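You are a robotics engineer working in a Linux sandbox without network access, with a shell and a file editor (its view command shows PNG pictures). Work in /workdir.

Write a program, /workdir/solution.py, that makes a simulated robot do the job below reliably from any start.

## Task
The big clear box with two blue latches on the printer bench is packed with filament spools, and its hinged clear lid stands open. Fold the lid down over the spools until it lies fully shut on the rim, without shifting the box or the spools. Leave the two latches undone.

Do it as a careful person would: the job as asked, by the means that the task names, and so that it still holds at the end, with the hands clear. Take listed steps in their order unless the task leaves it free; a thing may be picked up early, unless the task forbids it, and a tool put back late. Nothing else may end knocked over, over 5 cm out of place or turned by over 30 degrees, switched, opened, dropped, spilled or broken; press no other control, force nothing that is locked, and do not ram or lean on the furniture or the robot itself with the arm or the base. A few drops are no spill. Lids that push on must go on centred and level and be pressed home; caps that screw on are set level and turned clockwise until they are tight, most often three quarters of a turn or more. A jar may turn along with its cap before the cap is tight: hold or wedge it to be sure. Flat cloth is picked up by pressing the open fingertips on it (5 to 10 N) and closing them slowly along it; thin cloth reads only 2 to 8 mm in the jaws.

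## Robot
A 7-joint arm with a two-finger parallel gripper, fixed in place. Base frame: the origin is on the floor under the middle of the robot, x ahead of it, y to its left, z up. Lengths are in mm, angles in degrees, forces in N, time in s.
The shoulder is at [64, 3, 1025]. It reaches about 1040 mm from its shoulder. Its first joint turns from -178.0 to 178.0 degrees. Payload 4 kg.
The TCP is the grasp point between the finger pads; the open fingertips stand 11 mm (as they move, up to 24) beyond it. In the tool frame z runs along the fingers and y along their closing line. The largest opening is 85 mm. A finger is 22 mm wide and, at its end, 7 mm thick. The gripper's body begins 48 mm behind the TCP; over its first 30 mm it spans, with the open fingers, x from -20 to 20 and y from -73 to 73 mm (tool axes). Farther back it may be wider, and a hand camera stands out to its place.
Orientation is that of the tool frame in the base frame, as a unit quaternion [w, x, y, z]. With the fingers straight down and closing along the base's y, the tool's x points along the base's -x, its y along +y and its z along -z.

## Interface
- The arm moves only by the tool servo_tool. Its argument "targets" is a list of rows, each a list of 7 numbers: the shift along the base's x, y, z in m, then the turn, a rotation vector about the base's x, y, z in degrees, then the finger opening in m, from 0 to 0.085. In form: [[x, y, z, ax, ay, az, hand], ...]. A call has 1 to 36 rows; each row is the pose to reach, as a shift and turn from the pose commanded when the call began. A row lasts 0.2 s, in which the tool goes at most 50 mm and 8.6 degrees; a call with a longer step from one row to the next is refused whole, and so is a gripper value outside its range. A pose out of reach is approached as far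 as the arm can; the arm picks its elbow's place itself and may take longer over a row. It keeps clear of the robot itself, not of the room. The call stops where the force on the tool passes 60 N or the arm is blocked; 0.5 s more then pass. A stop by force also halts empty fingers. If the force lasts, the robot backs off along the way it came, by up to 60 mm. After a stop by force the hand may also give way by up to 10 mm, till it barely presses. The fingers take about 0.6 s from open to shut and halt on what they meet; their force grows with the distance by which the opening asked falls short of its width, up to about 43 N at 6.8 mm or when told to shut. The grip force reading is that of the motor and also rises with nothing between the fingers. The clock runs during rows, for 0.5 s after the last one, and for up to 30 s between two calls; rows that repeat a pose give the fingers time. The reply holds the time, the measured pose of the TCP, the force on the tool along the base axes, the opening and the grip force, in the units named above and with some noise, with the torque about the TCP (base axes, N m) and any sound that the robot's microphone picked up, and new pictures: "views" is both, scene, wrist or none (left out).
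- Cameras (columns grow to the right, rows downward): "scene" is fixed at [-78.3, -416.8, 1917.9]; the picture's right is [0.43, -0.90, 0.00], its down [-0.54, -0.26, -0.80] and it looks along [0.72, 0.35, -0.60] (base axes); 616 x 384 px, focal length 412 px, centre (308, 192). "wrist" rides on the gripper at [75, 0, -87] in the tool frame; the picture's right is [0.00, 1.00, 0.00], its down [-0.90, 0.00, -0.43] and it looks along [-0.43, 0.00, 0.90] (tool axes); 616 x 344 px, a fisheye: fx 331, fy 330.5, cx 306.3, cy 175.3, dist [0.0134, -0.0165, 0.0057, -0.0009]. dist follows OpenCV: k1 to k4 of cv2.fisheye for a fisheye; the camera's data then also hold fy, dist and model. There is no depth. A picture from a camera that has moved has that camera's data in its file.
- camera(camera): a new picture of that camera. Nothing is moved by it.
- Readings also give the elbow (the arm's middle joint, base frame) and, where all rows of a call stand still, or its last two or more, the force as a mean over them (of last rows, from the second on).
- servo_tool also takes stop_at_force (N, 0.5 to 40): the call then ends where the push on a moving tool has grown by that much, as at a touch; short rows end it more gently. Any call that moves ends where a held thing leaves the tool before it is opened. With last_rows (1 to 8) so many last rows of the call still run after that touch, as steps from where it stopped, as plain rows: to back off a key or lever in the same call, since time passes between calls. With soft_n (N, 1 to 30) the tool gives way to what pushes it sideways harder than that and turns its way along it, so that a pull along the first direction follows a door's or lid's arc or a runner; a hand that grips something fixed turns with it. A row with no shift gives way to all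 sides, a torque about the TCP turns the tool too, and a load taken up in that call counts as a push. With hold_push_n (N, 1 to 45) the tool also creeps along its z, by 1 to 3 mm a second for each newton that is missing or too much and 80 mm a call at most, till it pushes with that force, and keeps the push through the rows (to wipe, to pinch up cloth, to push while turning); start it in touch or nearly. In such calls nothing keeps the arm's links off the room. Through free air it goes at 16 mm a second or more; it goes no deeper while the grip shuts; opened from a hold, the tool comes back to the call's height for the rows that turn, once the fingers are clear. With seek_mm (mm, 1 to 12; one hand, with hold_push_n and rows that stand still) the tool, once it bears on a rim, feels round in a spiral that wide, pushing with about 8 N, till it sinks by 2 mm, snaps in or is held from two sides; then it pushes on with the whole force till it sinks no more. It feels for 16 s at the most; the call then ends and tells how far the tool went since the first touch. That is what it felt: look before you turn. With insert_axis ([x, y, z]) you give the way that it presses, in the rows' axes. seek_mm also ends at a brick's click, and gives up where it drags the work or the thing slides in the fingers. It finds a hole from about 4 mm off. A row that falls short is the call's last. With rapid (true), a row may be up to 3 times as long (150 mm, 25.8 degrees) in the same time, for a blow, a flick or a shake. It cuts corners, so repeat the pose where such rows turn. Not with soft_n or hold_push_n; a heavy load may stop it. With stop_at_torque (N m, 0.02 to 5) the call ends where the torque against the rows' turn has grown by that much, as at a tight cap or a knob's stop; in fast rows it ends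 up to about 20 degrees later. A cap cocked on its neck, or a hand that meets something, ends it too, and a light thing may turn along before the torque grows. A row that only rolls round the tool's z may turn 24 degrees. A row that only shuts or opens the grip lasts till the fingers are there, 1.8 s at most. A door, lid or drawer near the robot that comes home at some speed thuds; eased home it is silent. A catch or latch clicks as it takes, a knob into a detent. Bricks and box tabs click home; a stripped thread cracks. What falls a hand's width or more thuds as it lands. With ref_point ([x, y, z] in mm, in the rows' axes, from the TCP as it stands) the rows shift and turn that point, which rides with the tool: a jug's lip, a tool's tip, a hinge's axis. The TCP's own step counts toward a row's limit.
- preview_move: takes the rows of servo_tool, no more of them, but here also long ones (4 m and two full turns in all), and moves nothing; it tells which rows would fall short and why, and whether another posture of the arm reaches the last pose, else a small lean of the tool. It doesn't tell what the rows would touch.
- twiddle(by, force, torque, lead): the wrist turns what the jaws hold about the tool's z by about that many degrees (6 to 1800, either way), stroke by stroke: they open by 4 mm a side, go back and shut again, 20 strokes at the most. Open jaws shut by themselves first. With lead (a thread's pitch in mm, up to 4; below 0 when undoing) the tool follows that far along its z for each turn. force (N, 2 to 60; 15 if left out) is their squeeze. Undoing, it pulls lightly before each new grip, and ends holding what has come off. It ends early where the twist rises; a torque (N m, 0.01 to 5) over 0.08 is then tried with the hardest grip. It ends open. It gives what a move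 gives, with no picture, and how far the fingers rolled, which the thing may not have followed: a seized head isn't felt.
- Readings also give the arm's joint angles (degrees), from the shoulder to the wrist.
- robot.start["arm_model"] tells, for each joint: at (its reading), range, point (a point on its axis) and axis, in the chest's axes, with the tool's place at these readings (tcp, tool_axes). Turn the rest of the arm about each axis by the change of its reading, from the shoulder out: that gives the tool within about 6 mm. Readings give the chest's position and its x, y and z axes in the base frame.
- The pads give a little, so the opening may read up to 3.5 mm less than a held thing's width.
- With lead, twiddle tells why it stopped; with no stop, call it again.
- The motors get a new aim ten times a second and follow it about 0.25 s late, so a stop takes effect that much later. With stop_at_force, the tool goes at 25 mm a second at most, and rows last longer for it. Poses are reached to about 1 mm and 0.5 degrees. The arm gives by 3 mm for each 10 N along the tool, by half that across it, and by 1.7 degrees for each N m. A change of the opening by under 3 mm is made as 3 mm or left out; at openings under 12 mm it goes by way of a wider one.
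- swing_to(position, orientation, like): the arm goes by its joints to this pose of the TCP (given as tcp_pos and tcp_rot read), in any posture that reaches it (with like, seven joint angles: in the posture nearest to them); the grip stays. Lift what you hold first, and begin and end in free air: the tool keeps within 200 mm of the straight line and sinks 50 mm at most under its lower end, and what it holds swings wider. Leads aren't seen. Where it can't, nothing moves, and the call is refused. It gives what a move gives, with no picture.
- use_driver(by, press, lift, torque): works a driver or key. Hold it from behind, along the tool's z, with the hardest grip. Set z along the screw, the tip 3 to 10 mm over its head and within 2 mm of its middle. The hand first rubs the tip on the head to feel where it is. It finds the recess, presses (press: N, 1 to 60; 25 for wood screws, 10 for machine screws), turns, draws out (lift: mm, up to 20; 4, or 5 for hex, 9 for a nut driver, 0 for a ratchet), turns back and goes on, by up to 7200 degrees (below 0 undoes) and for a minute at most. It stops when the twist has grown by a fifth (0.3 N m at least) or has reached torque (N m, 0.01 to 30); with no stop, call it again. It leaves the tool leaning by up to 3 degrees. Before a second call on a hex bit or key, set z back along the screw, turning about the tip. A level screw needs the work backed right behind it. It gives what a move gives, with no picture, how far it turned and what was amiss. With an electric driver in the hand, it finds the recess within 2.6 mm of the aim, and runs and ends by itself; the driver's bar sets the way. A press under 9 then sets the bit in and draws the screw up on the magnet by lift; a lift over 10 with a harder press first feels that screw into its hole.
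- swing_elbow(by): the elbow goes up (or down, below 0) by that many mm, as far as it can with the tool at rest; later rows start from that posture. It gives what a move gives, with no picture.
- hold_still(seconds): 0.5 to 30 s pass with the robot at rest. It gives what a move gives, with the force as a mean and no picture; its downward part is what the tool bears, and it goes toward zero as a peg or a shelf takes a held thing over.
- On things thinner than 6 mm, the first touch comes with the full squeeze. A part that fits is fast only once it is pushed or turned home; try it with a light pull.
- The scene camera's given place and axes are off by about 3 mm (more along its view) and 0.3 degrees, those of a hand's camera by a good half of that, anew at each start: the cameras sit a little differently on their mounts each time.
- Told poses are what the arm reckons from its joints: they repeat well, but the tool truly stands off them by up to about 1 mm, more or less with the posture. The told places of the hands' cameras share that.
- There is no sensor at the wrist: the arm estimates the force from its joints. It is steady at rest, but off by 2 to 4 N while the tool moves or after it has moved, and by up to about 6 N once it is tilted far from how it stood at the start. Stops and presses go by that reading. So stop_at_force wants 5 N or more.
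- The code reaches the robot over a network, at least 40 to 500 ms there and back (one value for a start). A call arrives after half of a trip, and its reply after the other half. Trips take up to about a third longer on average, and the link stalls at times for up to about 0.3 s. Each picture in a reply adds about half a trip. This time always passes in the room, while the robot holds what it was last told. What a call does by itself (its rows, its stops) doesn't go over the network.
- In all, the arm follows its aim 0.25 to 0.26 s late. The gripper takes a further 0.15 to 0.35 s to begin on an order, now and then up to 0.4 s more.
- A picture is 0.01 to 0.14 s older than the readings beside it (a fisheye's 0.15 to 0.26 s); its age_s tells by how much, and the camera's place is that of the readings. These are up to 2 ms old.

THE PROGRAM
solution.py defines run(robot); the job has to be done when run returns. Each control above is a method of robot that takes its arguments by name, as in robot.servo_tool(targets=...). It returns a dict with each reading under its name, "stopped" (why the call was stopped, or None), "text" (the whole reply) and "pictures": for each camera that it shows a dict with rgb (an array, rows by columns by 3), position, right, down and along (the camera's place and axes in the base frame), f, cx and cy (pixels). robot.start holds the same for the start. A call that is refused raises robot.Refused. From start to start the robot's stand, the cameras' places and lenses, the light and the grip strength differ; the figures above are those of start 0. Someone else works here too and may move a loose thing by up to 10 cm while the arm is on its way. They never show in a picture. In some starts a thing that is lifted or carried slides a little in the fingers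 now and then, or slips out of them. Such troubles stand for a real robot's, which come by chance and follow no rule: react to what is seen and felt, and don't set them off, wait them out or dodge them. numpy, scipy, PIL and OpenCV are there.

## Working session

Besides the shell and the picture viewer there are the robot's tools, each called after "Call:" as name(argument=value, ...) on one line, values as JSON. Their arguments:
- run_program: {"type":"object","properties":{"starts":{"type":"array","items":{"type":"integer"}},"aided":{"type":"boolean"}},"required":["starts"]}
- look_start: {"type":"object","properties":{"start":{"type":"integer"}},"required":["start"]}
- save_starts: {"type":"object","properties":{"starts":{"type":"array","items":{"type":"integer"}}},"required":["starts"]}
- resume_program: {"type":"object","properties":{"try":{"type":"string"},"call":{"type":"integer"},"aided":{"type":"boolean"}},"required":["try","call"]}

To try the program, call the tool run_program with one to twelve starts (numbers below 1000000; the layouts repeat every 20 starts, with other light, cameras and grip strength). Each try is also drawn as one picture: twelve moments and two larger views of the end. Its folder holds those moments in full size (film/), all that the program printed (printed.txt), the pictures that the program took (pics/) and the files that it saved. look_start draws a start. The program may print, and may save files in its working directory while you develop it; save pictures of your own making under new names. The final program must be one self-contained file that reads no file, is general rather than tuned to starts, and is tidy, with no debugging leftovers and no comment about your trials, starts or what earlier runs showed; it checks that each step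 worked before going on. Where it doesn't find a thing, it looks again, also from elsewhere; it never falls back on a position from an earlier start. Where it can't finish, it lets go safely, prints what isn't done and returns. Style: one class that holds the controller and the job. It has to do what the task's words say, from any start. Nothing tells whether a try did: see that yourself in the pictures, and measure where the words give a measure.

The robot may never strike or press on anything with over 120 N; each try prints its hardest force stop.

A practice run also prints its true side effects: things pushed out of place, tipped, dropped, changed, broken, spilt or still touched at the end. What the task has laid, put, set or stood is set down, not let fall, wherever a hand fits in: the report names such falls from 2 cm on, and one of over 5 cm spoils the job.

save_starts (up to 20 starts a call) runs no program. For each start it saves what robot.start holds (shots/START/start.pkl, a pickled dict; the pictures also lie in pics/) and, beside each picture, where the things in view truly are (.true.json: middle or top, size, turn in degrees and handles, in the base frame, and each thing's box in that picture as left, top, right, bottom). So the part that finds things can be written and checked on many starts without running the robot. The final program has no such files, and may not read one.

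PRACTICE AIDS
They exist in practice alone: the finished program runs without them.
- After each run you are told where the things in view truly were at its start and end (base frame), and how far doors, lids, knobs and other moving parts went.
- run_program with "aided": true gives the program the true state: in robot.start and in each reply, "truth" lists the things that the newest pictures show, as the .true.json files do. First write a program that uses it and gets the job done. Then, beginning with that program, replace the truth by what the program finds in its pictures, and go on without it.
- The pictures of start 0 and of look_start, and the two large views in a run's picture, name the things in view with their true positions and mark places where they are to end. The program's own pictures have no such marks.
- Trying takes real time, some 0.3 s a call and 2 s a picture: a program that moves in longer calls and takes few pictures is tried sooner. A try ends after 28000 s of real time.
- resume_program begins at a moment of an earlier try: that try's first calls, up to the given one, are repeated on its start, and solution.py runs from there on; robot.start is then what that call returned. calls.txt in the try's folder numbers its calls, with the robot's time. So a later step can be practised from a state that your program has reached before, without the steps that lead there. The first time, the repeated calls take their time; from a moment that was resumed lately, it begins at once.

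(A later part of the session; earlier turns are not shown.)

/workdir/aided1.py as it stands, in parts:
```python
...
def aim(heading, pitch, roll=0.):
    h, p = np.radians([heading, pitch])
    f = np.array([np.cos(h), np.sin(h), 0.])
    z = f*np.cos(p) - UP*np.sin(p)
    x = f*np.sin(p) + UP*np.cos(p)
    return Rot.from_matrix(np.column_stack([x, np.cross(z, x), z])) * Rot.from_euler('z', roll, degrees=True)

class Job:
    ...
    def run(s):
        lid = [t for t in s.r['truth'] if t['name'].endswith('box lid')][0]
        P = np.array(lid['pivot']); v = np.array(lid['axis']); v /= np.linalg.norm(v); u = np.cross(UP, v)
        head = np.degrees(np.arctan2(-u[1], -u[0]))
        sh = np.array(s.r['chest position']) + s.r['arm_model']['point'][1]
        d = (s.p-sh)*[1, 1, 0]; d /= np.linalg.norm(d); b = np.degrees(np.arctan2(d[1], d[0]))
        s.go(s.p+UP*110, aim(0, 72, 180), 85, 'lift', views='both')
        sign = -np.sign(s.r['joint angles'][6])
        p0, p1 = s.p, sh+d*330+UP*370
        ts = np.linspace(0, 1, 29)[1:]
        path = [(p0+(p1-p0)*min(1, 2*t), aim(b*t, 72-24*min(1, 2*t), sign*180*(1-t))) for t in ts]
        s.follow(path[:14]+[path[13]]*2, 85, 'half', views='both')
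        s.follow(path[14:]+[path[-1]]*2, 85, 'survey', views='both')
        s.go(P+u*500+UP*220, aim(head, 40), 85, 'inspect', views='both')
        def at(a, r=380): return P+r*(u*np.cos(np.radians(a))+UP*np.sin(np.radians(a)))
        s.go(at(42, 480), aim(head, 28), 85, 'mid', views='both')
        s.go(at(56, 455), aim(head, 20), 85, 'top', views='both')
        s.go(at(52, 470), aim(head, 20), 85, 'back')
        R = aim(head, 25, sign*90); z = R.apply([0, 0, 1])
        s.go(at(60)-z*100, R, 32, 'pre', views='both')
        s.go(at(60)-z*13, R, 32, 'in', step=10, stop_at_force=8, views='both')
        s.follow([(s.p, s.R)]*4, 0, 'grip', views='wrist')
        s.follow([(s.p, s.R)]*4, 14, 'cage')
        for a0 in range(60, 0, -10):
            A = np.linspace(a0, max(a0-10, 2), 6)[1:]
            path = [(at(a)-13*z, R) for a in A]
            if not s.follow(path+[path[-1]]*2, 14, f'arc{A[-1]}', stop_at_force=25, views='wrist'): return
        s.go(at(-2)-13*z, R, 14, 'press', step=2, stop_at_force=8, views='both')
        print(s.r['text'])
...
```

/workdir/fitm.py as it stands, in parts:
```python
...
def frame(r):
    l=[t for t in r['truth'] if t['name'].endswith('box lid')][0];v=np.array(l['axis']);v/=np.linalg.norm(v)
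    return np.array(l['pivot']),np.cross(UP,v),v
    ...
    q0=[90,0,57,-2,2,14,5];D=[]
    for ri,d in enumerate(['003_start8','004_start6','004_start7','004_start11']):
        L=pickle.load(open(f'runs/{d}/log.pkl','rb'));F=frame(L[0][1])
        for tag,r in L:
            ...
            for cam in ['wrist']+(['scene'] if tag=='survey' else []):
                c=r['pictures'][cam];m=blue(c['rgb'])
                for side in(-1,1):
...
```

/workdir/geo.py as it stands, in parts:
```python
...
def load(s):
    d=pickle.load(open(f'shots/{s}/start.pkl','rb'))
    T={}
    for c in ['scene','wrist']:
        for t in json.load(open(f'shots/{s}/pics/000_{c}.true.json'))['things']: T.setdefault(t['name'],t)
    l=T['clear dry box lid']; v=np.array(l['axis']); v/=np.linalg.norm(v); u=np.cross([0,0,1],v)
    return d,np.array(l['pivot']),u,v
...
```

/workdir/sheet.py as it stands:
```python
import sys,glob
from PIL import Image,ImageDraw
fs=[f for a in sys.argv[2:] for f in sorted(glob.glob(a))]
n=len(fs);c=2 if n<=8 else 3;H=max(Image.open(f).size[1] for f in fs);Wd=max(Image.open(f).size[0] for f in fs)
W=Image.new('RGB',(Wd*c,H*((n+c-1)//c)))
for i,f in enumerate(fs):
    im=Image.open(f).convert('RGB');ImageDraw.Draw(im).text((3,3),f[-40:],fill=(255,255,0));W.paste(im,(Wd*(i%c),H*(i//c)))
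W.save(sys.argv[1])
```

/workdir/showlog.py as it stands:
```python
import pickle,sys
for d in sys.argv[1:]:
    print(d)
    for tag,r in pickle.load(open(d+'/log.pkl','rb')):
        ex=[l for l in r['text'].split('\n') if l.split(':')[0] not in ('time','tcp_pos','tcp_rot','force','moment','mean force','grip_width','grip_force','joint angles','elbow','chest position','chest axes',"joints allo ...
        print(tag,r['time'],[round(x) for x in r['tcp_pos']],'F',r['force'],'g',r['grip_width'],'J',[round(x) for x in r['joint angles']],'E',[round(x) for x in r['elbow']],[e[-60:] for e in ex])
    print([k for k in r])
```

Call:
resume_program(try="004_start7", call=3, aided=true)

```text
start 7: the program ran to its end; ended at 38 s after 18 calls; force stops 0; side effects: dry box lid is still touched; picture: runs/005_start7/film.png
truly, at the start (base frame, mm): clear dry box lid middle [667.0, -9.0, 1279.0], turned to 60.0 degrees (shut 0.0, open 88.0); clear dry box right latch middle [322.0, 67.0, 1087.0], turned to 100.0 degrees (shut 0.0, open 100.0); clear dry box middle [605.0, 53.0, 990.0], turned -135.0 degrees; filament spool middle [555.0, -25.0, 968.0], turned 179.0 degrees; filament spool middle [633.0, 53.0, 968.0], turned 179.0 degrees; clear dry box left latch middle [590.0, 336.0, 1087.0], turned to 100.0 degrees (shut 0.0, open 100.0); filament spool middle [477.0, -103.0, 968.0], turned 179.0 degrees; filament spool middle [714.0, 134.0, 968.0], turned 179.0 degrees; filament spool middle [767.0, 187.0, 968.0], turned 179.0 degrees; tied cable coil middle [813.0, -162.0, 1208.0], turned -135.0 degrees
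truly, at the end (base frame, mm): clear dry box lid middle [668.0, -11.0, 1280.0], turned to 60.6 degrees (shut 0.0, open 88.0); tied cable coil middle [728.0, -247.0, 1447.0], turned -135.0 degrees; pliers middle [905.0, -71.0, 1559.0], turned -135.0 degrees; pliers middle [884.0, -92.0, 1324.0], turned -135.0 degrees; screwdriver middle [948.0, -14.0, 1438.0], turned 31.0 degrees; glue stick middle [705.0, -267.0, 1270.0], turned -135.0 degrees; tied cable coil middle [813.0, -162.0, 1208.0], turned -135.0 degrees; spool feeder tube middle [467.0, -351.0, 1554.0]
truly, parts that move: clear dry box lid turns from 0 (shut) to 88 (open) degrees: 60 at the start, 59.8 to 60.6 on the way, 60.6 at the end; clear dry box right latch turns from 0 (shut) to 100 (open) degrees: 100 at the start, 100 to 100 on the way, 100 at the end; clear dry box left latch turns from 0 (shut) to 100 (open) degrees: 100 at the start, 100 to 100 on the way, 100 at the end
0, 0.0, 1.0]]
top 17.1 [550.1, 71.7, 1495.1] F [-2.2, 2.6, -5.7] M [-0.24, -0.83, -0.15] g 85.3 0.0 J [29.4, -3.5, -2.9, 63.6, 46.1, 66.0, -41.9] E [40.1, -17.9, 1444.9] None [60.0]
pre 20.5 [526.4, 97.7, 1466.9] F [-2.1, 2.6, -3.8] M [-0.32, -0.58, -0.34] g 31.7 0.1 J [37.7, 4.9, -10.8, 58.1, 64.0, 88.3, 23.4] E [91.1, 17.1, 1444.0] None [60.0]
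pre 21.7 [547.0, 87.1, 1477.3] F [0.7, 3.4, -5.4] M [-0.42, -0.52, -0.6] g 31.7 0.0 J [35.4, 6.7, -9.4, 53.8, 62.3, 86.5, 27.1] E [102.1, 23.0, 1443.0] None [60.0]
in 24.6 [586.1, 66.2, 1458.3] F [-2.4, 2.6, -2.2] M [-0.29, -0.31, -0.25] g 31.7 0.1 J [30.2, 7.6, -7.1, 56.5, 58.6, 79.0, 27.3] E [109.7, 23.1, 1442.0] None [60.0]
grip 26.7 [585.7, 66.5, 1458.5] F [-3.8, 3.6, -2.1] M [-0.39, -0.28, -0.33] g 9.6 36.4 J [30.2, 7.6, -7.1, 56.7, 58.7, 79.0, 27.0] E [109.7, 23.1, 1442.0] None [59.9]
cage 28.5 [585.8, 66.5, 1458.5] F [-2.1, 3.3, -1.9] M [-0.28, -0.26, -0.38] g 14.0 0.1 J [30.3, 7.8, -7.1, 56.1, 58.6, 79.4, 27.7] E [111.1, 24.0, 1441.9] None [59.9]
deep-10 29.7 [587.6, 66.6, 1458.0] F [-1.8, 3.5, -2.3] M [-0.28, -0.26, -0.41] g 14.0 0.0 J [30.1, 8.0, -7.1, 56.0, 58.6, 79.2, 27.7] E [113.1, 23.8, 1441.9] None [59.9]
  along -2.1 -10.3
deep-8 30.9 [589.7, 65.6, 1456.9] F [-1.4, 4.2, -3.0] M [-0.4, -0.29, -0.54] g 14.0 0.1 J [29.9, 8.1, -7.0, 56.2, 58.4, 78.9, 27.7] E [113.1, 23.8, 1441.9] None [59.9]
  along -1.7 -7.8
deep-6 32.0 [590.4, 64.7, 1455.9] F [-1.6, 4.7, -3.8] M [-0.5, -0.43, -0.55] g 14.0 0.2 J [29.7, 8.0, -6.9, 56.4, 58.3, 78.6, 27.6] E [113.1, 23.8, 1441.9] None [59.9]
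  along -1.8 -6.4
deep-4 33.2 [591.7, 64.5, 1455.8] F [-2.9, 6.0, -1.8] M [-0.51, -0.45, -0.52] g 14.0 0.0 J [29.6, 8.1, -6.8, 56.4, 58.2, 78.4, 27.7] E [113.2, 24.0, 1440.9] None [59.8]
  along -4.2 -5.2
deep-2 34.4 [592.1, 64.2, 1455.9] F [-4.8, 6.0, -1.7] M [-0.5, -0.4, -0.53] g 14.0 0.0 J [29.5, 8.2, -6.8, 56.1, 58.1, 78.4, 27.8] E [114.0, 24.1, 1440.8] None [59.9]
  along -5.8 -4.8
deep0 35.6 [592.8, 63.0, 1456.0] F [-6.3, 5.8, -0.1] M [-0.47, -0.34, -0.5] g 14.0 0.1 J [29.4, 8.3, -6.7, 56.1, 58.0, 78.3, 27.8] E [114.9, 25.1, 1441.0] None [60.0]
  along -7.6 -3.8
deep2 36.8 [594.2, 62.5, 1455.3] F [-6.0, 6.1, -0.5] M [-0.48, -0.43, -0.51] g 14.3 0.1 J [29.2, 8.2, -6.7, 56.3, 57.9, 77.9, 27.8] E [114.0, 23.9, 1441.0] None [60.4]
  along -7.3 -2.1
deep4 37.9 [595.5, 61.4, 1455.8] F [-5.8, 6.6, 0.6] M [-0.56, -0.58, -0.58] g 14.8 1.0 J [29.0, 8.2, -6.6, 56.5, 57.8, 77.4, 27.6] E [114.0, 23.9, 1441.0] None [60.6]
  along -7.8 -0.8
```

```bash
cd /workdir; head -22 runs/005_start7/printed.txt | cut -c1-900; python3 sheet.py pics/a.jpg runs/004_start7/pics/00[23]_wrist.png $(ls runs/005_start7/pics/*_wrist.png | tail -6); ls runs/005_start7/pics/*png
```

```text
start 10.4 [378.1, 79.6, 1395.1] F [-0.2, 1.6, -4.1] M [-0.03, -0.25, -0.09] g 85.3 0.0 J [1.4, -17.2, -4.2, 68.1, -7.5, 87.2, 6.6] E [-65.0, -8.1, 1427.0] None [60.0]
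PREVIEW {'stopped': None, 'text': 'every row is in reach', 'every row is in reach': ''}
PREVIEW {'stopped': None, 'text': 'would fall short: row 4, 5, 6, 7, 8, 9, 10 (row 4: joint 6 at its end (1 is at the shoulder); short by 34.0 mm and 5.0 degrees; no clear posture reaches the last pose from here)', 'would fall short': 'row 4, 5, 6, 7, 8, 9, 10 (row 4: joint 6 at its end (1 is at the shoulder); short by 34.0 mm and 5.0 degrees; no clear posture reaches the last pose from here)'}
PREVIEW {'stopped': None, 'text': "would fall short: row 6, 7, 8, 9, 10 (row 6: the arm would meet the robot's body; short by 20.0 mm and 3.0 degrees; no clear posture reaches the last pose from here; it does with the tool turned by [-3.0, -15.0, 0.0] degrees about the base axes)", 'would fall short': "row 6, 7, 8, 9, 10 (row 6: the arm would meet the robot's body; short by 20.0 mm and 3.0 degrees; no clear posture reaches the last pose from here; it does with the tool turned by [-3.0, -15.0, 0.0] degrees about the base axes)"}
inspect 14.0 [331.0, 157.7, 1359.4] F [-0.3, 2.1, -4.0] M [-0.1, -0.34, -0.26] g 85.3 0.1 J [40.4, -17.3, -16.8, 78.9, 33.0, 88.8, -48.2] E [-33.2, -86.0, 1426.0] None [60.0]
time: 14.0
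tcp_pos: [331.0, 157.7, 1359.4]
tcp_rot: [0.002, 0.917, 0.011, 0.398]
force: [-0.3, 2.1, -4.0]
moment: [-0.1, -0.34, -0.26]
grip_width: 85.3
grip_force: 0.1
joint angles: [40.4, -17.3, -16.8, 78.9, 33.0, 88.8, -48.2]
elbow: [-33.2, -86.0, 1426.0]
out of reach, approached as far as the arm can: row 4 (row 4: the arm would meet the robot's body; short by 14.0 mm and 2.0 degrees)
joints allow a turn about the tool's z of: [0.0, -240.0]
chest position: [-0.1, -0.1, 1024.9]
chest axes: [[1.0, 0.0, 0.0], [0.0, 1.0, 0.0], [0.0, 0.0, 1.0]]
top 17.1 [550.1, 71.7, 1495.1] F [-2.2, 2.6, -5.7] M [-0.24, -0.83, -0.15] g 85.3 0.0 J [29.4, -3.5, -2.9, 63.6, 46.1, 66.0, -41.9] E [40.1, -17.9, 1444.9] None [60.0]
pre 20.5 [526.4, 97.7, 1466.9] F [-2.1, 2.6, -3.8] M [-0.32, -0.58, -0.34] g 31.7 0.1 J [37.7, 4.9, -10.8, 58.1, 64.0, 88.3, 23.4] E [91.1, 17.1, 1444.0] None [60.0]
pre 21.7 [547.0, 87.1, 1477.3] F [0.7, 3.4, -5.4] M [-0.42, -0.52, -0.6] g 31.7 0.0 J [35.4, 6.7, -9.4, 53.8, 62.3, 86.5, 27.1] E [102.1, 23.0, 1443.0] None [60.0]
in 24.6 [586.1, 66.2, 1458.3] F [-2.4, 2.6, -2.2] M [-0.29, -0.31, -0.25] g 31.7 0.1 J [30.2, 7.6, -7.1, 56.5, 58.6, 79.0, 27.3] E [109.7, 23.1, 1442.0] None [60.0]
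runs/005_start7/pics/004_scene.png
runs/005_start7/pics/004_wrist.png
runs/005_start7/pics/008_wrist.png
runs/005_start7/pics/009_wrist.png
runs/005_start7/pics/011_wrist.png
runs/005_start7/pics/012_wrist.png
runs/005_start7/pics/013_wrist.png
runs/005_start7/pics/015_wrist.png
```

View /workdir/pics/a.jpg

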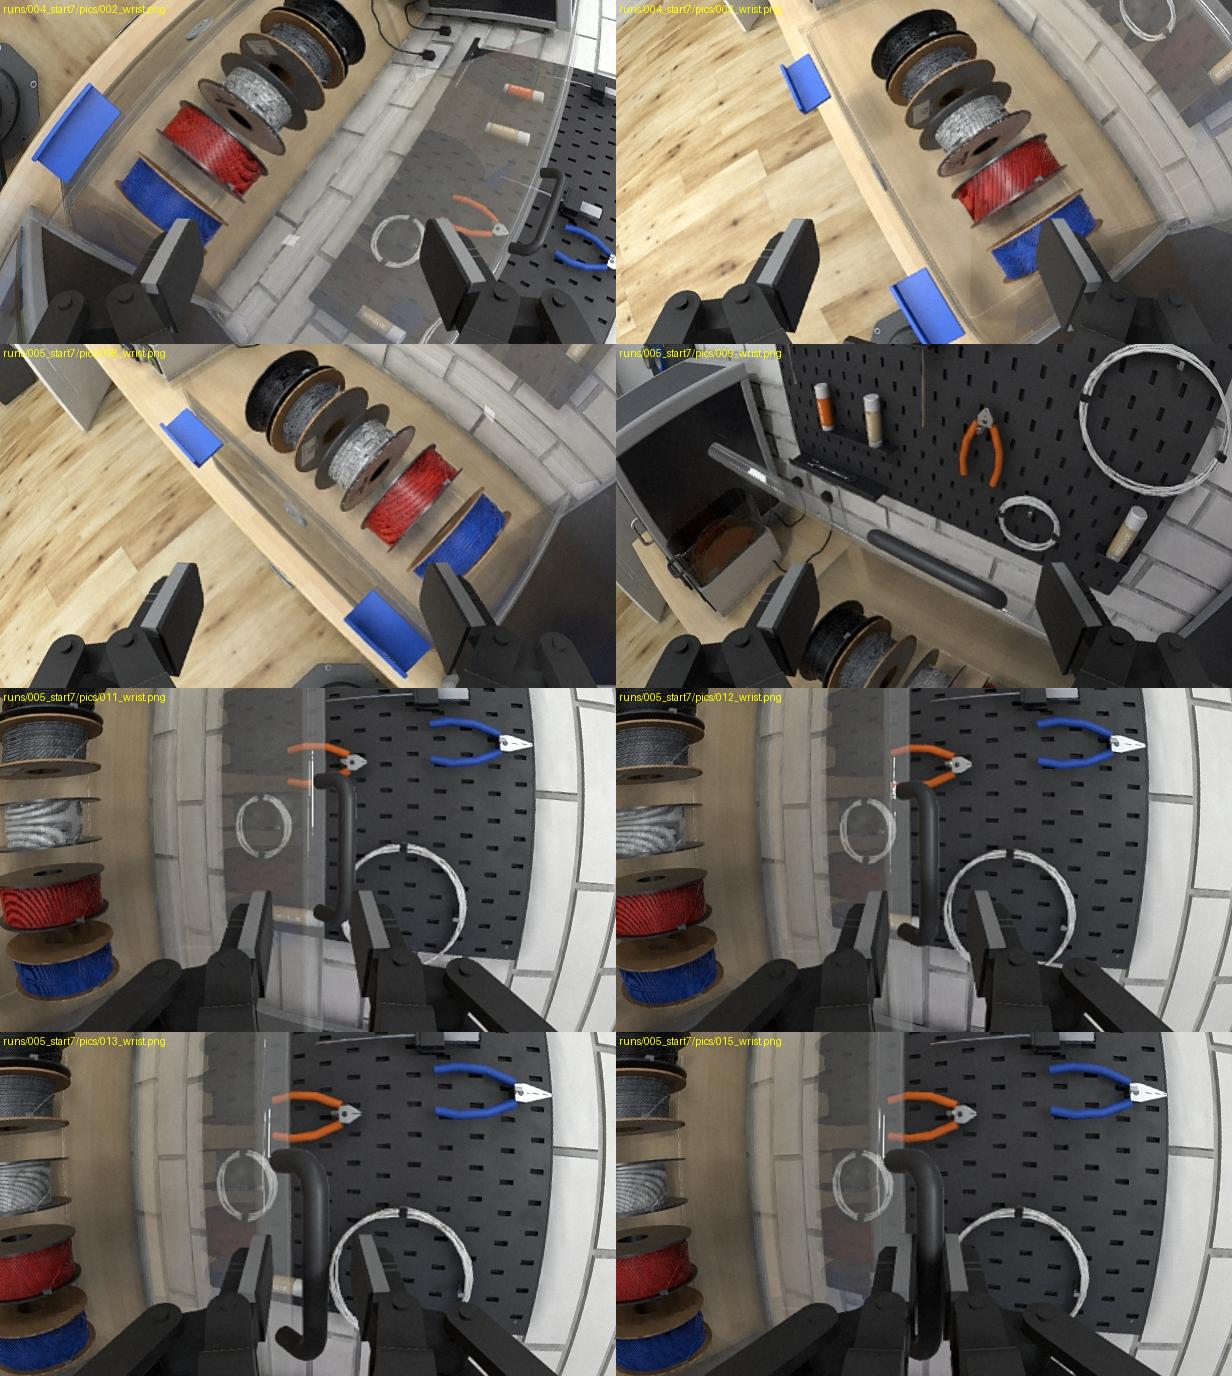

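```bash
cd /workdir; cat > main.py <<'E'
"""Fold the lid of the clear filament box shut by its bar handle.

The two blue latches tell where the box and its hinge are, and the dark handle
tells how far the lid stands open. The jaws enclose the handle loosely, lead it
round the hinge and press it home. The latches are never touched.

Lengths are in mm, angles in degrees and forces in N. The box frame has its
origin in the middle of the hinge, x toward the front, y along the hinge and z
up. A box pose is [x, y, z, heading of the box's x] in the base frame.
"""
from itertools import combinations

import cv2
import numpy as np
from scipy.ndimage import map_coordinates
from scipy.optimize import least_squares
from scipy.spatial.transform import Rotation

UP = np.array([0.0, 0.0, 1.0])

# Shape of the box. The profile is the side outline (x, z) of an undone latch.
LATCH_SPACING = 380.0
LATCH_WIDTH = 98.0
LATCH_PROFILE = np.array([[359.5, -32.5], [358.7, -37.0], [406.0, -45.5],
                          [409.0, -28.7], [404.6, -27.9]])
HANDLE_RADIUS = 380.0       # from the hinge to the bar
HANDLE_HALF_SPAN = 40.0
HANDLE_LEG = 22.0
HANDLE_BEND = 10.0
BAR_THICKNESS = 10.0

# The hand.
WRIST_TO_TCP = 310.0
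CAMERA_TILT = 25.5          # of the camera's axis toward the fingers
CAMERA_AXIS_OFFSET = 163.0  # of that axis from the wrist point
JAWS_WIDE = 85.0
JAWS_APPROACH = 32.0
JAWS_LOOSE = BAR_THICKNESS + 4.0
HOLD_PITCH = 24.0           # of the fingers below level while at the handle
HOLD_BACK = 12.0            # TCP behind the bar, so that the tips spare the lid
CLEAR_BACK = 85.0           # TCP behind the bar, so that the hand is clear of it

ATTEMPTS = 3
NEARLY_SHUT = 3.0
SHUT_TOLERANCE = 1.5
PRESS_FORCES = (8.0, 16.0, 28.0, 40.0)


class LidCloser:
    """The controller and the job. A step that fails raises RuntimeError."""

    def __init__(self, robot):
        self.robot = robot
        self.reply = robot.start
        self.adopt_measured_pose()
        self.shoulder = np.add(self.reply["chest position"],
                               self.reply["arm_model"]["point"][1])
        self.ahead = self.heading(self.position - self.shoulder)
        # The jaws close vertically at this roll, on the side the last joint has room for.
        self.side_roll = -90.0 if self.reply["joint angles"][6] > 0 else 90.0
        # The wrist point from which the hand looks round, high and near the robot.
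        self.lookout = (self.shoulder + 600.0 * UP
                        + self.pointing(self.ahead, 0.0).apply([0.0, 0.0, 125.0]))
        self.box = None
        self.hand_angle = None
        self.at_handle = False
        self.clicked = False

    # ---------------------------------------------------------------- the job

    def run(self):
        """Shut the lid, starting over with a fresh look if a step fails."""
        if self.succeeds(self.raise_hand):
            for _ in range(ATTEMPTS):
                if self.succeeds(self.shut_lid):
                    print("Done: the lid lies shut and the hand is clear.")
                    return
                if not self.succeeds(self.withdraw):
                    break
        print("Not done: the lid could not be shut and confirmed.")

    def succeeds(self, step):
        try:
            step()
        except (RuntimeError, self.robot.Refused) as trouble:
            print(f"Step {step.__name__} failed: {trouble}")
            return False
        return True

    def shut_lid(self):
        self.find_box()
        self.take_handle(self.find_lid_angle())
        self.lower_lid()
        self.press_home()
        self.let_go()
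        self.confirm_shut()
        self.withdraw()

    def raise_hand(self):
        """Rise clear of the rim, tipping the fingers forward to ease the wrist."""
        right = self.pointing(self.ahead, 0.0).apply([0.0, 1.0, 0.0])
        tip = Rotation.from_rotvec(18.0 * right, degrees=True)
        self.move(self.position + 110.0 * UP, tip * self.rotation, JAWS_WIDE)

    def find_box(self):
        """Look round for the pair of latches, then measure each in a view of its own."""
        pictures = [self.look_out(self.ahead, 48.0, self.side_roll), self.picture("scene")]
        for pan, pitch in ((0.0, 48.0), (20.0, 40.0), (0.0, 28.0), (-15.0, 40.0)):
            pictures.append(self.look_out(self.ahead + pan, pitch))
            rough = self.fit_box(pictures, least_overlap=0.6)
            if rough is None:
                continue
            latches = [self.latch_corners(rough, side).mean(axis=0) for side in (-1, 1)]
            latches.sort(key=lambda latch: abs(self.heading(latch - self.lookout) - self.ahead))
            close_ups = [self.look_at(latch) for latch in latches]
            box = self.fit_box(close_ups, least_overlap=0.8)
            if box is not None:
                self.box = box
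                return
            pictures = close_ups + [self.picture("scene")]
        raise RuntimeError("the two blue latches were not found")

    def find_lid_angle(self):
        """Search the handle's arc from above, then from lower down in front."""
        heading = self.box[3] + 180.0 + self.slant()
        rotation = self.pointing(heading, 20.0)
        eye = self.bar_position(60.0) - self.pointing(heading, 54.0).apply([0.0, 0.0, 180.0])
        self.move(eye - rotation.apply(self.camera_mount()), rotation, JAWS_WIDE)
        angle = self.lid_angle_in(self.picture("wrist"))
        self.move(*self.hand_pose(57.0, CLEAR_BACK), JAWS_APPROACH)
        self.hand_angle = 57.0
        for station in (45.0, 25.0, 5.0):
            if angle is None:
                self.travel(self.arc(station, CLEAR_BACK, 3.0), JAWS_APPROACH)
                angle = self.lid_angle_in(self.picture("wrist"))
        if angle is None:
            raise RuntimeError("the lid's handle was not found")
        return angle

    def take_handle(self, angle):
        """Straddle the bar, feel that it is there, and loosen the jaws so it can turn."""
        self.travel(self.arc(angle, CLEAR_BACK, 3.0), JAWS_APPROACH)
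        self.at_handle = True
        self.clicked = False
        position, rotation = self.hand_pose(angle, HOLD_BACK)
        if self.travel(self.line(position, rotation, 5.0), JAWS_APPROACH, touch=8.0):
            raise RuntimeError("the fingers met something on the way to the handle")
        width = self.set_jaws(0.0)
        if abs(width - BAR_THICKNESS) > 4.0:
            raise RuntimeError(f"the jaws shut to {width:.1f} mm, which is not the handle")
        self.set_jaws(JAWS_LOOSE)

    def lower_lid(self):
        if self.hand_angle > NEARLY_SHUT:
            if self.travel(self.arc(NEARLY_SHUT, HOLD_BACK, 2.0), JAWS_LOOSE, touch=30.0):
                raise RuntimeError("the lid met resistance on its way down")

    def press_home(self):
        """Ease the lid onto the rim, pressing harder only while it has not clicked."""
        for force in PRESS_FORCES:
            path = self.line(*self.hand_pose(-NEARLY_SHUT, HOLD_BACK), 1.5)
            if not self.travel(path, JAWS_LOOSE, touch=force):
                raise RuntimeError("the lid was not felt to land on the rim")
            if self.clicked:
                return

    def let_go(self):
        """Open the jaws and draw the fingers straight back off the bar."""
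        if self.at_handle:
            self.set_jaws(JAWS_APPROACH)
            back = self.rotation.apply([0.0, 0.0, HOLD_BACK - CLEAR_BACK])
            self.move(self.position + back, self.rotation, JAWS_APPROACH, step=10.0)
            self.at_handle = False
            bar = self.position + self.rotation.apply([0.0, 0.0, CLEAR_BACK]) - self.box[:3]
            self.hand_angle = np.degrees(np.arctan2(bar[2], np.hypot(bar[0], bar[1])))

    def confirm_shut(self):
        """See that the lid has stayed down now that it is free."""
        for station in (0.0, 4.0, 8.0):
            self.travel(self.arc(station, CLEAR_BACK, 3.0), JAWS_WIDE)
            angle = self.lid_angle_in(self.picture("wrist"))
            if angle is not None and abs(angle) <= SHUT_TOLERANCE:
                return
        raise RuntimeError("the lid was not seen to lie shut")

    def withdraw(self):
        """Let go and rise in front of the lid, outside the handle's arc."""
        self.let_go()
        if self.hand_angle is not None:
            self.travel(self.arc(40.0, CLEAR_BACK + 20.0, 4.0), JAWS_APPROACH)
            self.hand_angle = None

    # --------------------------------------------------------------- geometry

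    @staticmethod
    def heading(vector):
        return np.degrees(np.arctan2(vector[1], vector[0]))

    @staticmethod
    def pointing(heading, pitch, roll=0.0):
        """Tool orientation, pitch below level; without roll the camera is on top."""
        return Rotation.from_euler("ZYZ", [heading, 90.0 + pitch, 180.0 + roll], degrees=True)

    @staticmethod
    def from_box(box, points):
        cos, sin = np.cos(np.radians(box[3])), np.sin(np.radians(box[3]))
        return box[:3] + np.dot(points, [[cos, sin, 0.0], [-sin, cos, 0.0], UP])

    def from_lid(self, angle, points):
        """Where points, given in the box frame for a shut lid, are at this lid angle."""
        return self.from_box(self.box, Rotation.from_euler("y", -angle, degrees=True).apply(points))

    def bar_position(self, angle):
        return self.from_lid(angle, [HANDLE_RADIUS, 0.0, 0.0])

    def latch_corners(self, box, side):
        across = side * LATCH_SPACING / 2 + LATCH_WIDTH * np.array([-0.5, 0.0, 0.5])
        return self.from_box(box, [[x, y, z] for y in across for x, z in LATCH_PROFILE])

    def slant(self):
        """How far the hand turns from square to the box toward the arm's own direction."""
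        bearing = self.heading(self.bar_position(30.0) - self.shoulder)
        return np.clip(((bearing - self.box[3]) % 360.0 - 180.0) / 2, -35.0, 35.0)

    def hand_pose(self, angle, back):
        """The pose with the jaws across the bar and the TCP that far behind it."""
        rotation = (self.pointing(self.box[3] + 180.0, HOLD_PITCH)
                    * Rotation.from_euler("XZ", [self.slant() / 2, self.side_roll], degrees=True))
        return self.bar_position(angle) - rotation.apply([0.0, 0.0, back]), rotation

    def camera_mount(self):
        """The hand camera's place in the tool frame."""
        start = self.robot.start
        offset = np.subtract(start["pictures"]["wrist"]["position"], start["tcp_pos"])
        return Rotation.from_quat(np.roll(start["tcp_rot"], -1)).inv().apply(offset)

    # ----------------------------------------------------------------- motion

    def adopt_measured_pose(self):
        self.position = np.array(self.reply["tcp_pos"], dtype=float)
        self.rotation = Rotation.from_quat(np.roll(self.reply["tcp_rot"], -1))

    def line(self, position, rotation, step):
        """Poses on the straight way from the commanded pose."""
        shift = position - self.position
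        turn = (rotation * self.rotation.inv()).as_rotvec()
        count = 1 + int(max(np.linalg.norm(shift) / step, np.degrees(np.linalg.norm(turn)) / 7.0))
        return [(self.position + part * shift, Rotation.from_rotvec(part * turn) * self.rotation)
                for part in np.arange(1, count + 1) / count]

    def arc(self, angle, back, step):
        """Poses round the hinge, on from the angle that the hand last went to."""
        count = 1 + int(abs(angle - self.hand_angle) / step)
        angles = np.linspace(self.hand_angle, angle, count + 1)
        self.hand_angle = angle
        poses = [self.hand_pose(between, back) for between in angles]
        return self.line(*poses[0], 20.0) + poses[1:]

    def travel(self, poses, opening, touch=None):
        """Go through the poses. Returns whether a touch of that force ended the move."""
        poses = poses + poses[-1:] * 2
        guard = {} if touch is None else {"stop_at_force": touch}
        for first in range(0, len(poses), 36):
            stretch = poses[first:first + 36]
            rows = [np.r_[(position - self.position) / 1000.0,
                          (rotation * self.rotation.inv()).as_rotvec(degrees=True),
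                          opening / 1000.0].tolist() for position, rotation in stretch]
            self.reply = self.robot.servo_tool(targets=rows, **guard)
            self.clicked |= "click" in str(self.reply.get("heard", ""))
            self.position, self.rotation = stretch[-1]
            stopped = self.reply["stopped"]
            if stopped or np.linalg.norm(self.position - self.reply["tcp_pos"]) > 12.0:
                self.adopt_measured_pose()
                if guard and stopped and "force" in stopped:
                    return True
                raise RuntimeError(stopped or "the arm fell short of its aim")
        return False

    def move(self, position, rotation, opening, step=30.0):
        self.adopt_measured_pose()
        self.travel(self.line(position, rotation, step), opening)

    def set_jaws(self, opening):
        self.travel([(self.position, self.rotation)] * 3, opening)
        return self.reply["grip_width"]

    def picture(self, camera):
        return self.robot.camera(camera=camera)["pictures"][camera]

    def look_out(self, heading, pitch, roll=0.0):
        """Turn the hand about the lookout point and take a picture."""
        rotation = self.pointing(heading, pitch, roll)
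        self.move(self.lookout + rotation.apply([0.0, 0.0, WRIST_TO_TCP]), rotation, JAWS_WIDE)
        return self.picture("wrist")

    def look_at(self, point):
        way = point - self.lookout
        dip = np.degrees(np.arcsin(np.array([-way[2], CAMERA_AXIS_OFFSET]) / np.linalg.norm(way)))
        return self.look_out(self.heading(way), np.clip(dip.sum() - CAMERA_TILT, 25.0, 55.0))

    # ----------------------------------------------------------------- vision

    @staticmethod
    def lens(picture, off_axis):
        """Distance from the picture's centre, in focal lengths, of a ray (radians off axis)."""
        if picture.get("model") == "fisheye":
            return off_axis * np.polyval([*picture["dist"][::-1], 1.0], off_axis ** 2)
        return np.tan(off_axis)

    def project(self, picture, points):
        """Pixel (column, row) of points in the base frame."""
        axes = np.column_stack([picture["right"], picture["down"], picture["along"]])
        seen = (points - picture["position"]) @ axes
        aside = np.linalg.norm(seen[..., :2], axis=-1, keepdims=True) + 1e-9
        spread = self.lens(picture, np.minimum(np.arctan2(aside, seen[..., 2:]), 1.4))
        focal = [picture["f"], picture.get("fy", picture["f"])]
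        return seen[..., :2] / aside * spread * focal + [picture["cx"], picture["cy"]]

    def ray(self, picture, pixel):
        """Direction in the base frame in which a pixel looks."""
        focal = [picture["f"], picture.get("fy", picture["f"])]
        x, y = (pixel - [picture["cx"], picture["cy"]]) / focal
        spread = np.hypot(x, y) + 1e-9
        table = np.linspace(0.0, 1.4, 200)
        off_axis = np.interp(spread, self.lens(picture, table), table)
        aside = (x * picture["right"] + y * picture["down"]) / spread
        return np.cos(off_axis) * picture["along"] + np.sin(off_axis) * aside

    @staticmethod
    def centroid(outline):
        moments = cv2.moments(outline)
        return np.array([moments["m10"], moments["m01"]]) / max(moments["m00"], 1e-9)

    @staticmethod
    def overlap(first, second):
        """Intersection over union of two convex outlines."""
        areas = cv2.contourArea(first), cv2.contourArea(second)
        shared = np.clip(cv2.intersectConvexConvex(first, second)[0], 0.0, min(areas))
        return shared / (sum(areas) - shared)

    @staticmethod
    def blue_patches(picture):
        """Convex outlines of solid blue patches, cut at several depths of blue."""
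        red, green, blue = cv2.split(cv2.GaussianBlur(np.float32(picture["rgb"]), (0, 0), 0.8))
        blueness = (blue - red) / (blue + red + 20.0) * (blue > 1.12 * green)
        patches = []
        for level in (0.15, 0.24, 0.36):
            mask = cv2.morphologyEx(np.uint8(blueness > level), cv2.MORPH_OPEN, np.ones((3, 3)))
            contours = cv2.findContours(mask, cv2.RETR_EXTERNAL, cv2.CHAIN_APPROX_SIMPLE)[0]
            for contour in sorted(contours, key=cv2.contourArea)[-10:]:
                outline = cv2.convexHull(np.float32(contour))
                if cv2.contourArea(contour) > max(80.0, 0.8 * cv2.contourArea(outline)):
                    patches.append(outline)
        return patches

    def latch_outline(self, picture, box, side):
        return cv2.convexHull(np.float32(self.project(picture, self.latch_corners(box, side))))

    def box_guesses(self, views):
        """Poses that put the latches, level and rightly spaced, on the rays to two patches."""
        rays = []
        for picture, patches in views:
            middles = []
            for middle in map(self.centroid, patches):
                if all(np.linalg.norm(middle - other) > 2.0 for other in middles):
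                    middles.append(middle)
            rays += [(picture["position"], self.ray(picture, middle)) for middle in middles]
        # Each downward ray as its point on the floor and its shift per mm of height.
        lines = [(eye - way * eye[2] / way[2], way / way[2]) for eye, way in rays if way[2] < -0.2]
        latch_x, latch_z = LATCH_PROFILE.mean(axis=0)
        for (foot_a, slope_a), (foot_b, slope_b) in combinations(lines, 2):
            gap, growth = foot_a - foot_b, slope_a - slope_b
            heights = np.roots([growth @ growth, 2 * gap @ growth, gap @ gap - LATCH_SPACING ** 2])
            for height in heights[np.isreal(heights)].real:
                middle = (foot_a + foot_b + height * (slope_a + slope_b)) / 2
                if 250.0 < np.linalg.norm(middle - self.shoulder) < 900.0:
                    front = np.cross(gap + height * growth, UP) / LATCH_SPACING
                    front *= np.sign(front @ (self.shoulder - middle))
                    yield np.r_[middle - latch_x * front - latch_z * UP, self.heading(front)]

    def latch_matches(self, views, box, least_overlap):
        """(overlap, side, picture, patch) wherever a latch of this box falls on a patch."""
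        matches = []
        for picture, patches in views:
            for side in (-1, 1):
                outline = self.latch_outline(picture, box, side)
                overlaps = [self.overlap(outline, patch) for patch in patches]
                if max(overlaps, default=0.0) >= least_overlap:
                    matches.append((max(overlaps), side, picture, patches[np.argmax(overlaps)]))
        return matches

    def fit_box(self, pictures, least_overlap):
        """The box pose that best explains the blue patches; None unless both latches show."""
        views = [(picture, self.blue_patches(picture)) for picture in pictures]

        def support(box):
            return sum(match[0] ** 3 for match in self.latch_matches(views, box, 0.4))

        def misses(box):
            return np.concatenate([
                self.centroid(self.latch_outline(picture, box, side)) - self.centroid(patch)
                for _, side, picture, patch in matches])

        guess = max(self.box_guesses(views), key=support, default=None)
        if guess is None:
            return None
        matches = self.latch_matches(views, guess, least_overlap - 0.1)
        if len({match[1] for match in matches}) < 2:
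            return None
        box = guess + least_squares(lambda change: misses(guess + change - 100.0),
                                    np.full(4, 100.0), diff_step=1e-3, loss="soft_l1").x - 100.0
        sides = {match[1] for match in self.latch_matches(views, box, least_overlap)}
        return box if len(sides) == 2 else None

    @staticmethod
    def handle_spine():
        """Points along the middle of the bent handle, in the box frame for a shut lid."""
        bend_x, bend_y = HANDLE_RADIUS - HANDLE_BEND, HANDLE_HALF_SPAN - HANDLE_BEND
        half = ([(HANDLE_RADIUS, y) for y in np.arange(1.0, bend_y, 2.0)]
                + [(bend_x + HANDLE_BEND * np.cos(turn), bend_y + HANDLE_BEND * np.sin(turn))
                   for turn in np.linspace(0.0, np.pi / 2, 8)]
                + [(x, HANDLE_HALF_SPAN)
                   for x in np.arange(HANDLE_RADIUS - HANDLE_LEG + 4.0, bend_x, 2.0)])
        return np.array([[x, side * y, 0.0] for x, y in half for side in (-1, 1)])

    def handle_edge(self, picture, angle):
        """Pixels on the handle's outline at this lid angle, and their outward normals."""
        spine = self.from_lid(angle, self.handle_spine())
        centres = self.project(picture, spine)
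        radii = picture["f"] * BAR_THICKNESS / 2 / np.linalg.norm(spine - picture["position"], axis=1)
        turns = np.radians(np.arange(0.0, 360.0, 15.0))
        normals = np.tile(np.column_stack([np.cos(turns), np.sin(turns)]), (len(spine), 1, 1))
        rims = centres[:, None] + radii[:, None, None] * normals
        outer = (np.linalg.norm(rims[:, :, None] - centres, axis=-1) / radii).min(axis=-1) > 0.99
        return rims[outer], normals[outer]

    def handle_match(self, picture):
        """(score, lid angle) at which the handle's outline best encloses something dark."""
        light = np.log(cv2.GaussianBlur(np.float32(picture["rgb"]).mean(axis=2), (0, 0), 0.8) + 10.0)
        along, across = (grid.ravel() for grid in np.mgrid[-9.0:9.1:1.5, -3.5:3.6:0.5])
        nudged = np.column_stack([np.full(along.size, HANDLE_RADIUS), along, across])
        best = (0.0, 0.0)
        for angle in np.arange(-3.0, 92.0):
            middle = self.project(picture, self.bar_position(angle))
            if np.any(middle < 10.0) or np.any(middle > np.subtract(light.shape[::-1], 10.0)):
                continue
            edge, normals = self.handle_edge(picture, angle)
            shifts = self.project(picture, self.from_lid(angle, nudged)) - middle
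            outside, inside = (
                map_coordinates(light, (edge + reach * normals + shifts[:, None]).T[::-1],
                                order=1, mode="nearest") for reach in (2.0, -2.0))
            scores = np.tanh((outside - inside) / 0.3).mean(axis=0)
            top = np.argmax(scores)
            best = max(best, (scores[top], angle + np.degrees(across[top] / HANDLE_RADIUS)))
        return best

    def lid_angle_in(self, picture):
        score, angle = self.handle_match(picture)
        return angle if score > 0.5 else None


def run(robot):
    LidCloser(robot).run()
E
cat > devtail.py <<'E'


import pickle, inspect
class Proxy:
    def __init__(s, robot):
        s.r = robot; s.start = robot.start; s.Refused = robot.Refused; s.log = [('start', robot.start)]
    def __getattr__(s, name):
        def call(**kw):
            r = getattr(s.r, name)(**kw)
            tag = [f.function for f in inspect.stack(0)[1:6] if f.function not in ('travel', 'move', 'picture')][0]
            s.log.append((tag + ('' if name == 'servo_tool' else ':' + name), r)); return r
        return call
class Dev(LidCloser):
    def fit_box(self, pictures, least_overlap):
        b = super().fit_box(pictures, least_overlap)
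        print('box', None if b is None else (b.round(1).tolist(), [round(float(m[0]), 2) for m in self.latch_matches([(p, self.blue_patches(p)) for p in pictures], b, .4)])); return b
    def handle_match(self, p):
        m = super().handle_match(p); print('handle', np.round(m, 2)); return m
#HOOK
def run(robot):
    p = Proxy(robot)
    try:
        Dev(p).run()
    finally:
        pickle.dump(p.log, open('log.pkl', 'wb'))
        for t, r in p.log:
            for l in r['text'].split('\n'):
                if any(w in l for w in ('leant', 'heard', 'reach', 'blocked')): print(t, l)
E
sed -i "s/^        ex=\[/        if ':camera' in tag: continue\n        ex=[/; /print(\[k for k in r\])/d" showlog.py
cat > off1.py <<'E'
import pickle,numpy as np,time,types
from main import *
from fitm import frame
from aided1 import aim
print((LidCloser.pointing(20,30,40)*aim(20,30,40).inv()).magnitude())
for d in ['003_start8','004_start6','004_start7','004_start11']:
    L=pickle.load(open(f'runs/{d}/log.pkl','rb'));P,u,v=frame(L[0][1]);D=dict(L)
    j=LidCloser(types.SimpleNamespace(start=L[0][1]));T=np.r_[P,j.heading(u)]
    for pics in ([D['half']['pictures']['wrist'],D['half']['pictures']['scene'],D['survey']['pictures']['wrist']],[D['end']['pictures']['wrist']]):
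        t=time.time();b=j.fit_box(pics,.6);print(d,None if b is None else ((b-T+180)%360-180).round(1),round(time.time()-t,2))
    j.box=T
    print([(tag,np.round(j.handle_match(D[tag]['pictures']['wrist']),2).tolist()) for tag in ['survey','inspect','mid','top','pre','out','end'] if tag in D])
    if 'heard' in D['press']: print(repr(D['press']['heard']))
E
python3 off1.py; cat main.py devtail.py > solution.py
```

```text
6.359601310784502e-17
003_start8 [ 3.6 -0.3 -1.3 -0.4] 0.09
003_start8 [ 3.8  0.1 -1.7 -0.1] 0.02
[('survey', [0.39, 25.47]), ('inspect', [0.29, 21.47]), ('pre', [0.98, 60.0]), ('out', [0.97, 51.0]), ('end', [0.32, 25.15])]
004_start6 [0.9 4.5 5.5 0.3] 0.07
004_start6 [1.8 1.4 0.5 0.1] 0.03
[('survey', [0.29, 3.53]), ('inspect', [0.31, 10.77]), ('mid', [0.65, 59.23]), ('top', [0.99, 59.77]), ('pre', [0.43, 59.0]), ('out', [0.94, -0.08]), ('end', [0.91, -0.15])]
'click'
004_start7 [ 3.5 -2.  -0.2 -0.2] 0.1
004_start7 [ 3.4 -3.5  0.1  0.1] 0.02
[('survey', [0.18, 24.0]), ('inspect', [0.19, 24.47]), ('mid', [0.62, 59.55]), ('top', [0.99, 60.23]), ('pre', [0.53, 59.53]), ('out', [0.95, 0.38]), ('end', [0.88, 0.92])]
'click'
004_start11 None 0.06
004_start11 [ 4.4 -1.6 -3.3 -0.4] 0.02
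[('survey', [0.37, 25.45]), ('inspect', [0.27, 15.53]), ('mid', [0.44, 58.7]), ('top', [0.97, 59.7]), ('pre', [0.47, 59.0]), ('out', [0.91, -0.15]), ('end', [0.88, -0.62])]
'click'
```

```bash
cd /workdir; python3 - <<'E'
s=open('main.py').read()
s=s.replace('''[[359.5, -32.5], [358.7, -37.0], [406.0, -45.5],
                          [409.0, -28.7], [404.6, -27.9]]''','''[[357.0, -32.5], [356.2, -37.0], [403.5, -45.5],
                          [406.5, -28.7], [402.1, -27.9]]''').replace("score > 0.5","score > 0.6")
open('main.py','w').write(s)
E
cat main.py devtail.py > solution.py
```

```text
(no output)
```

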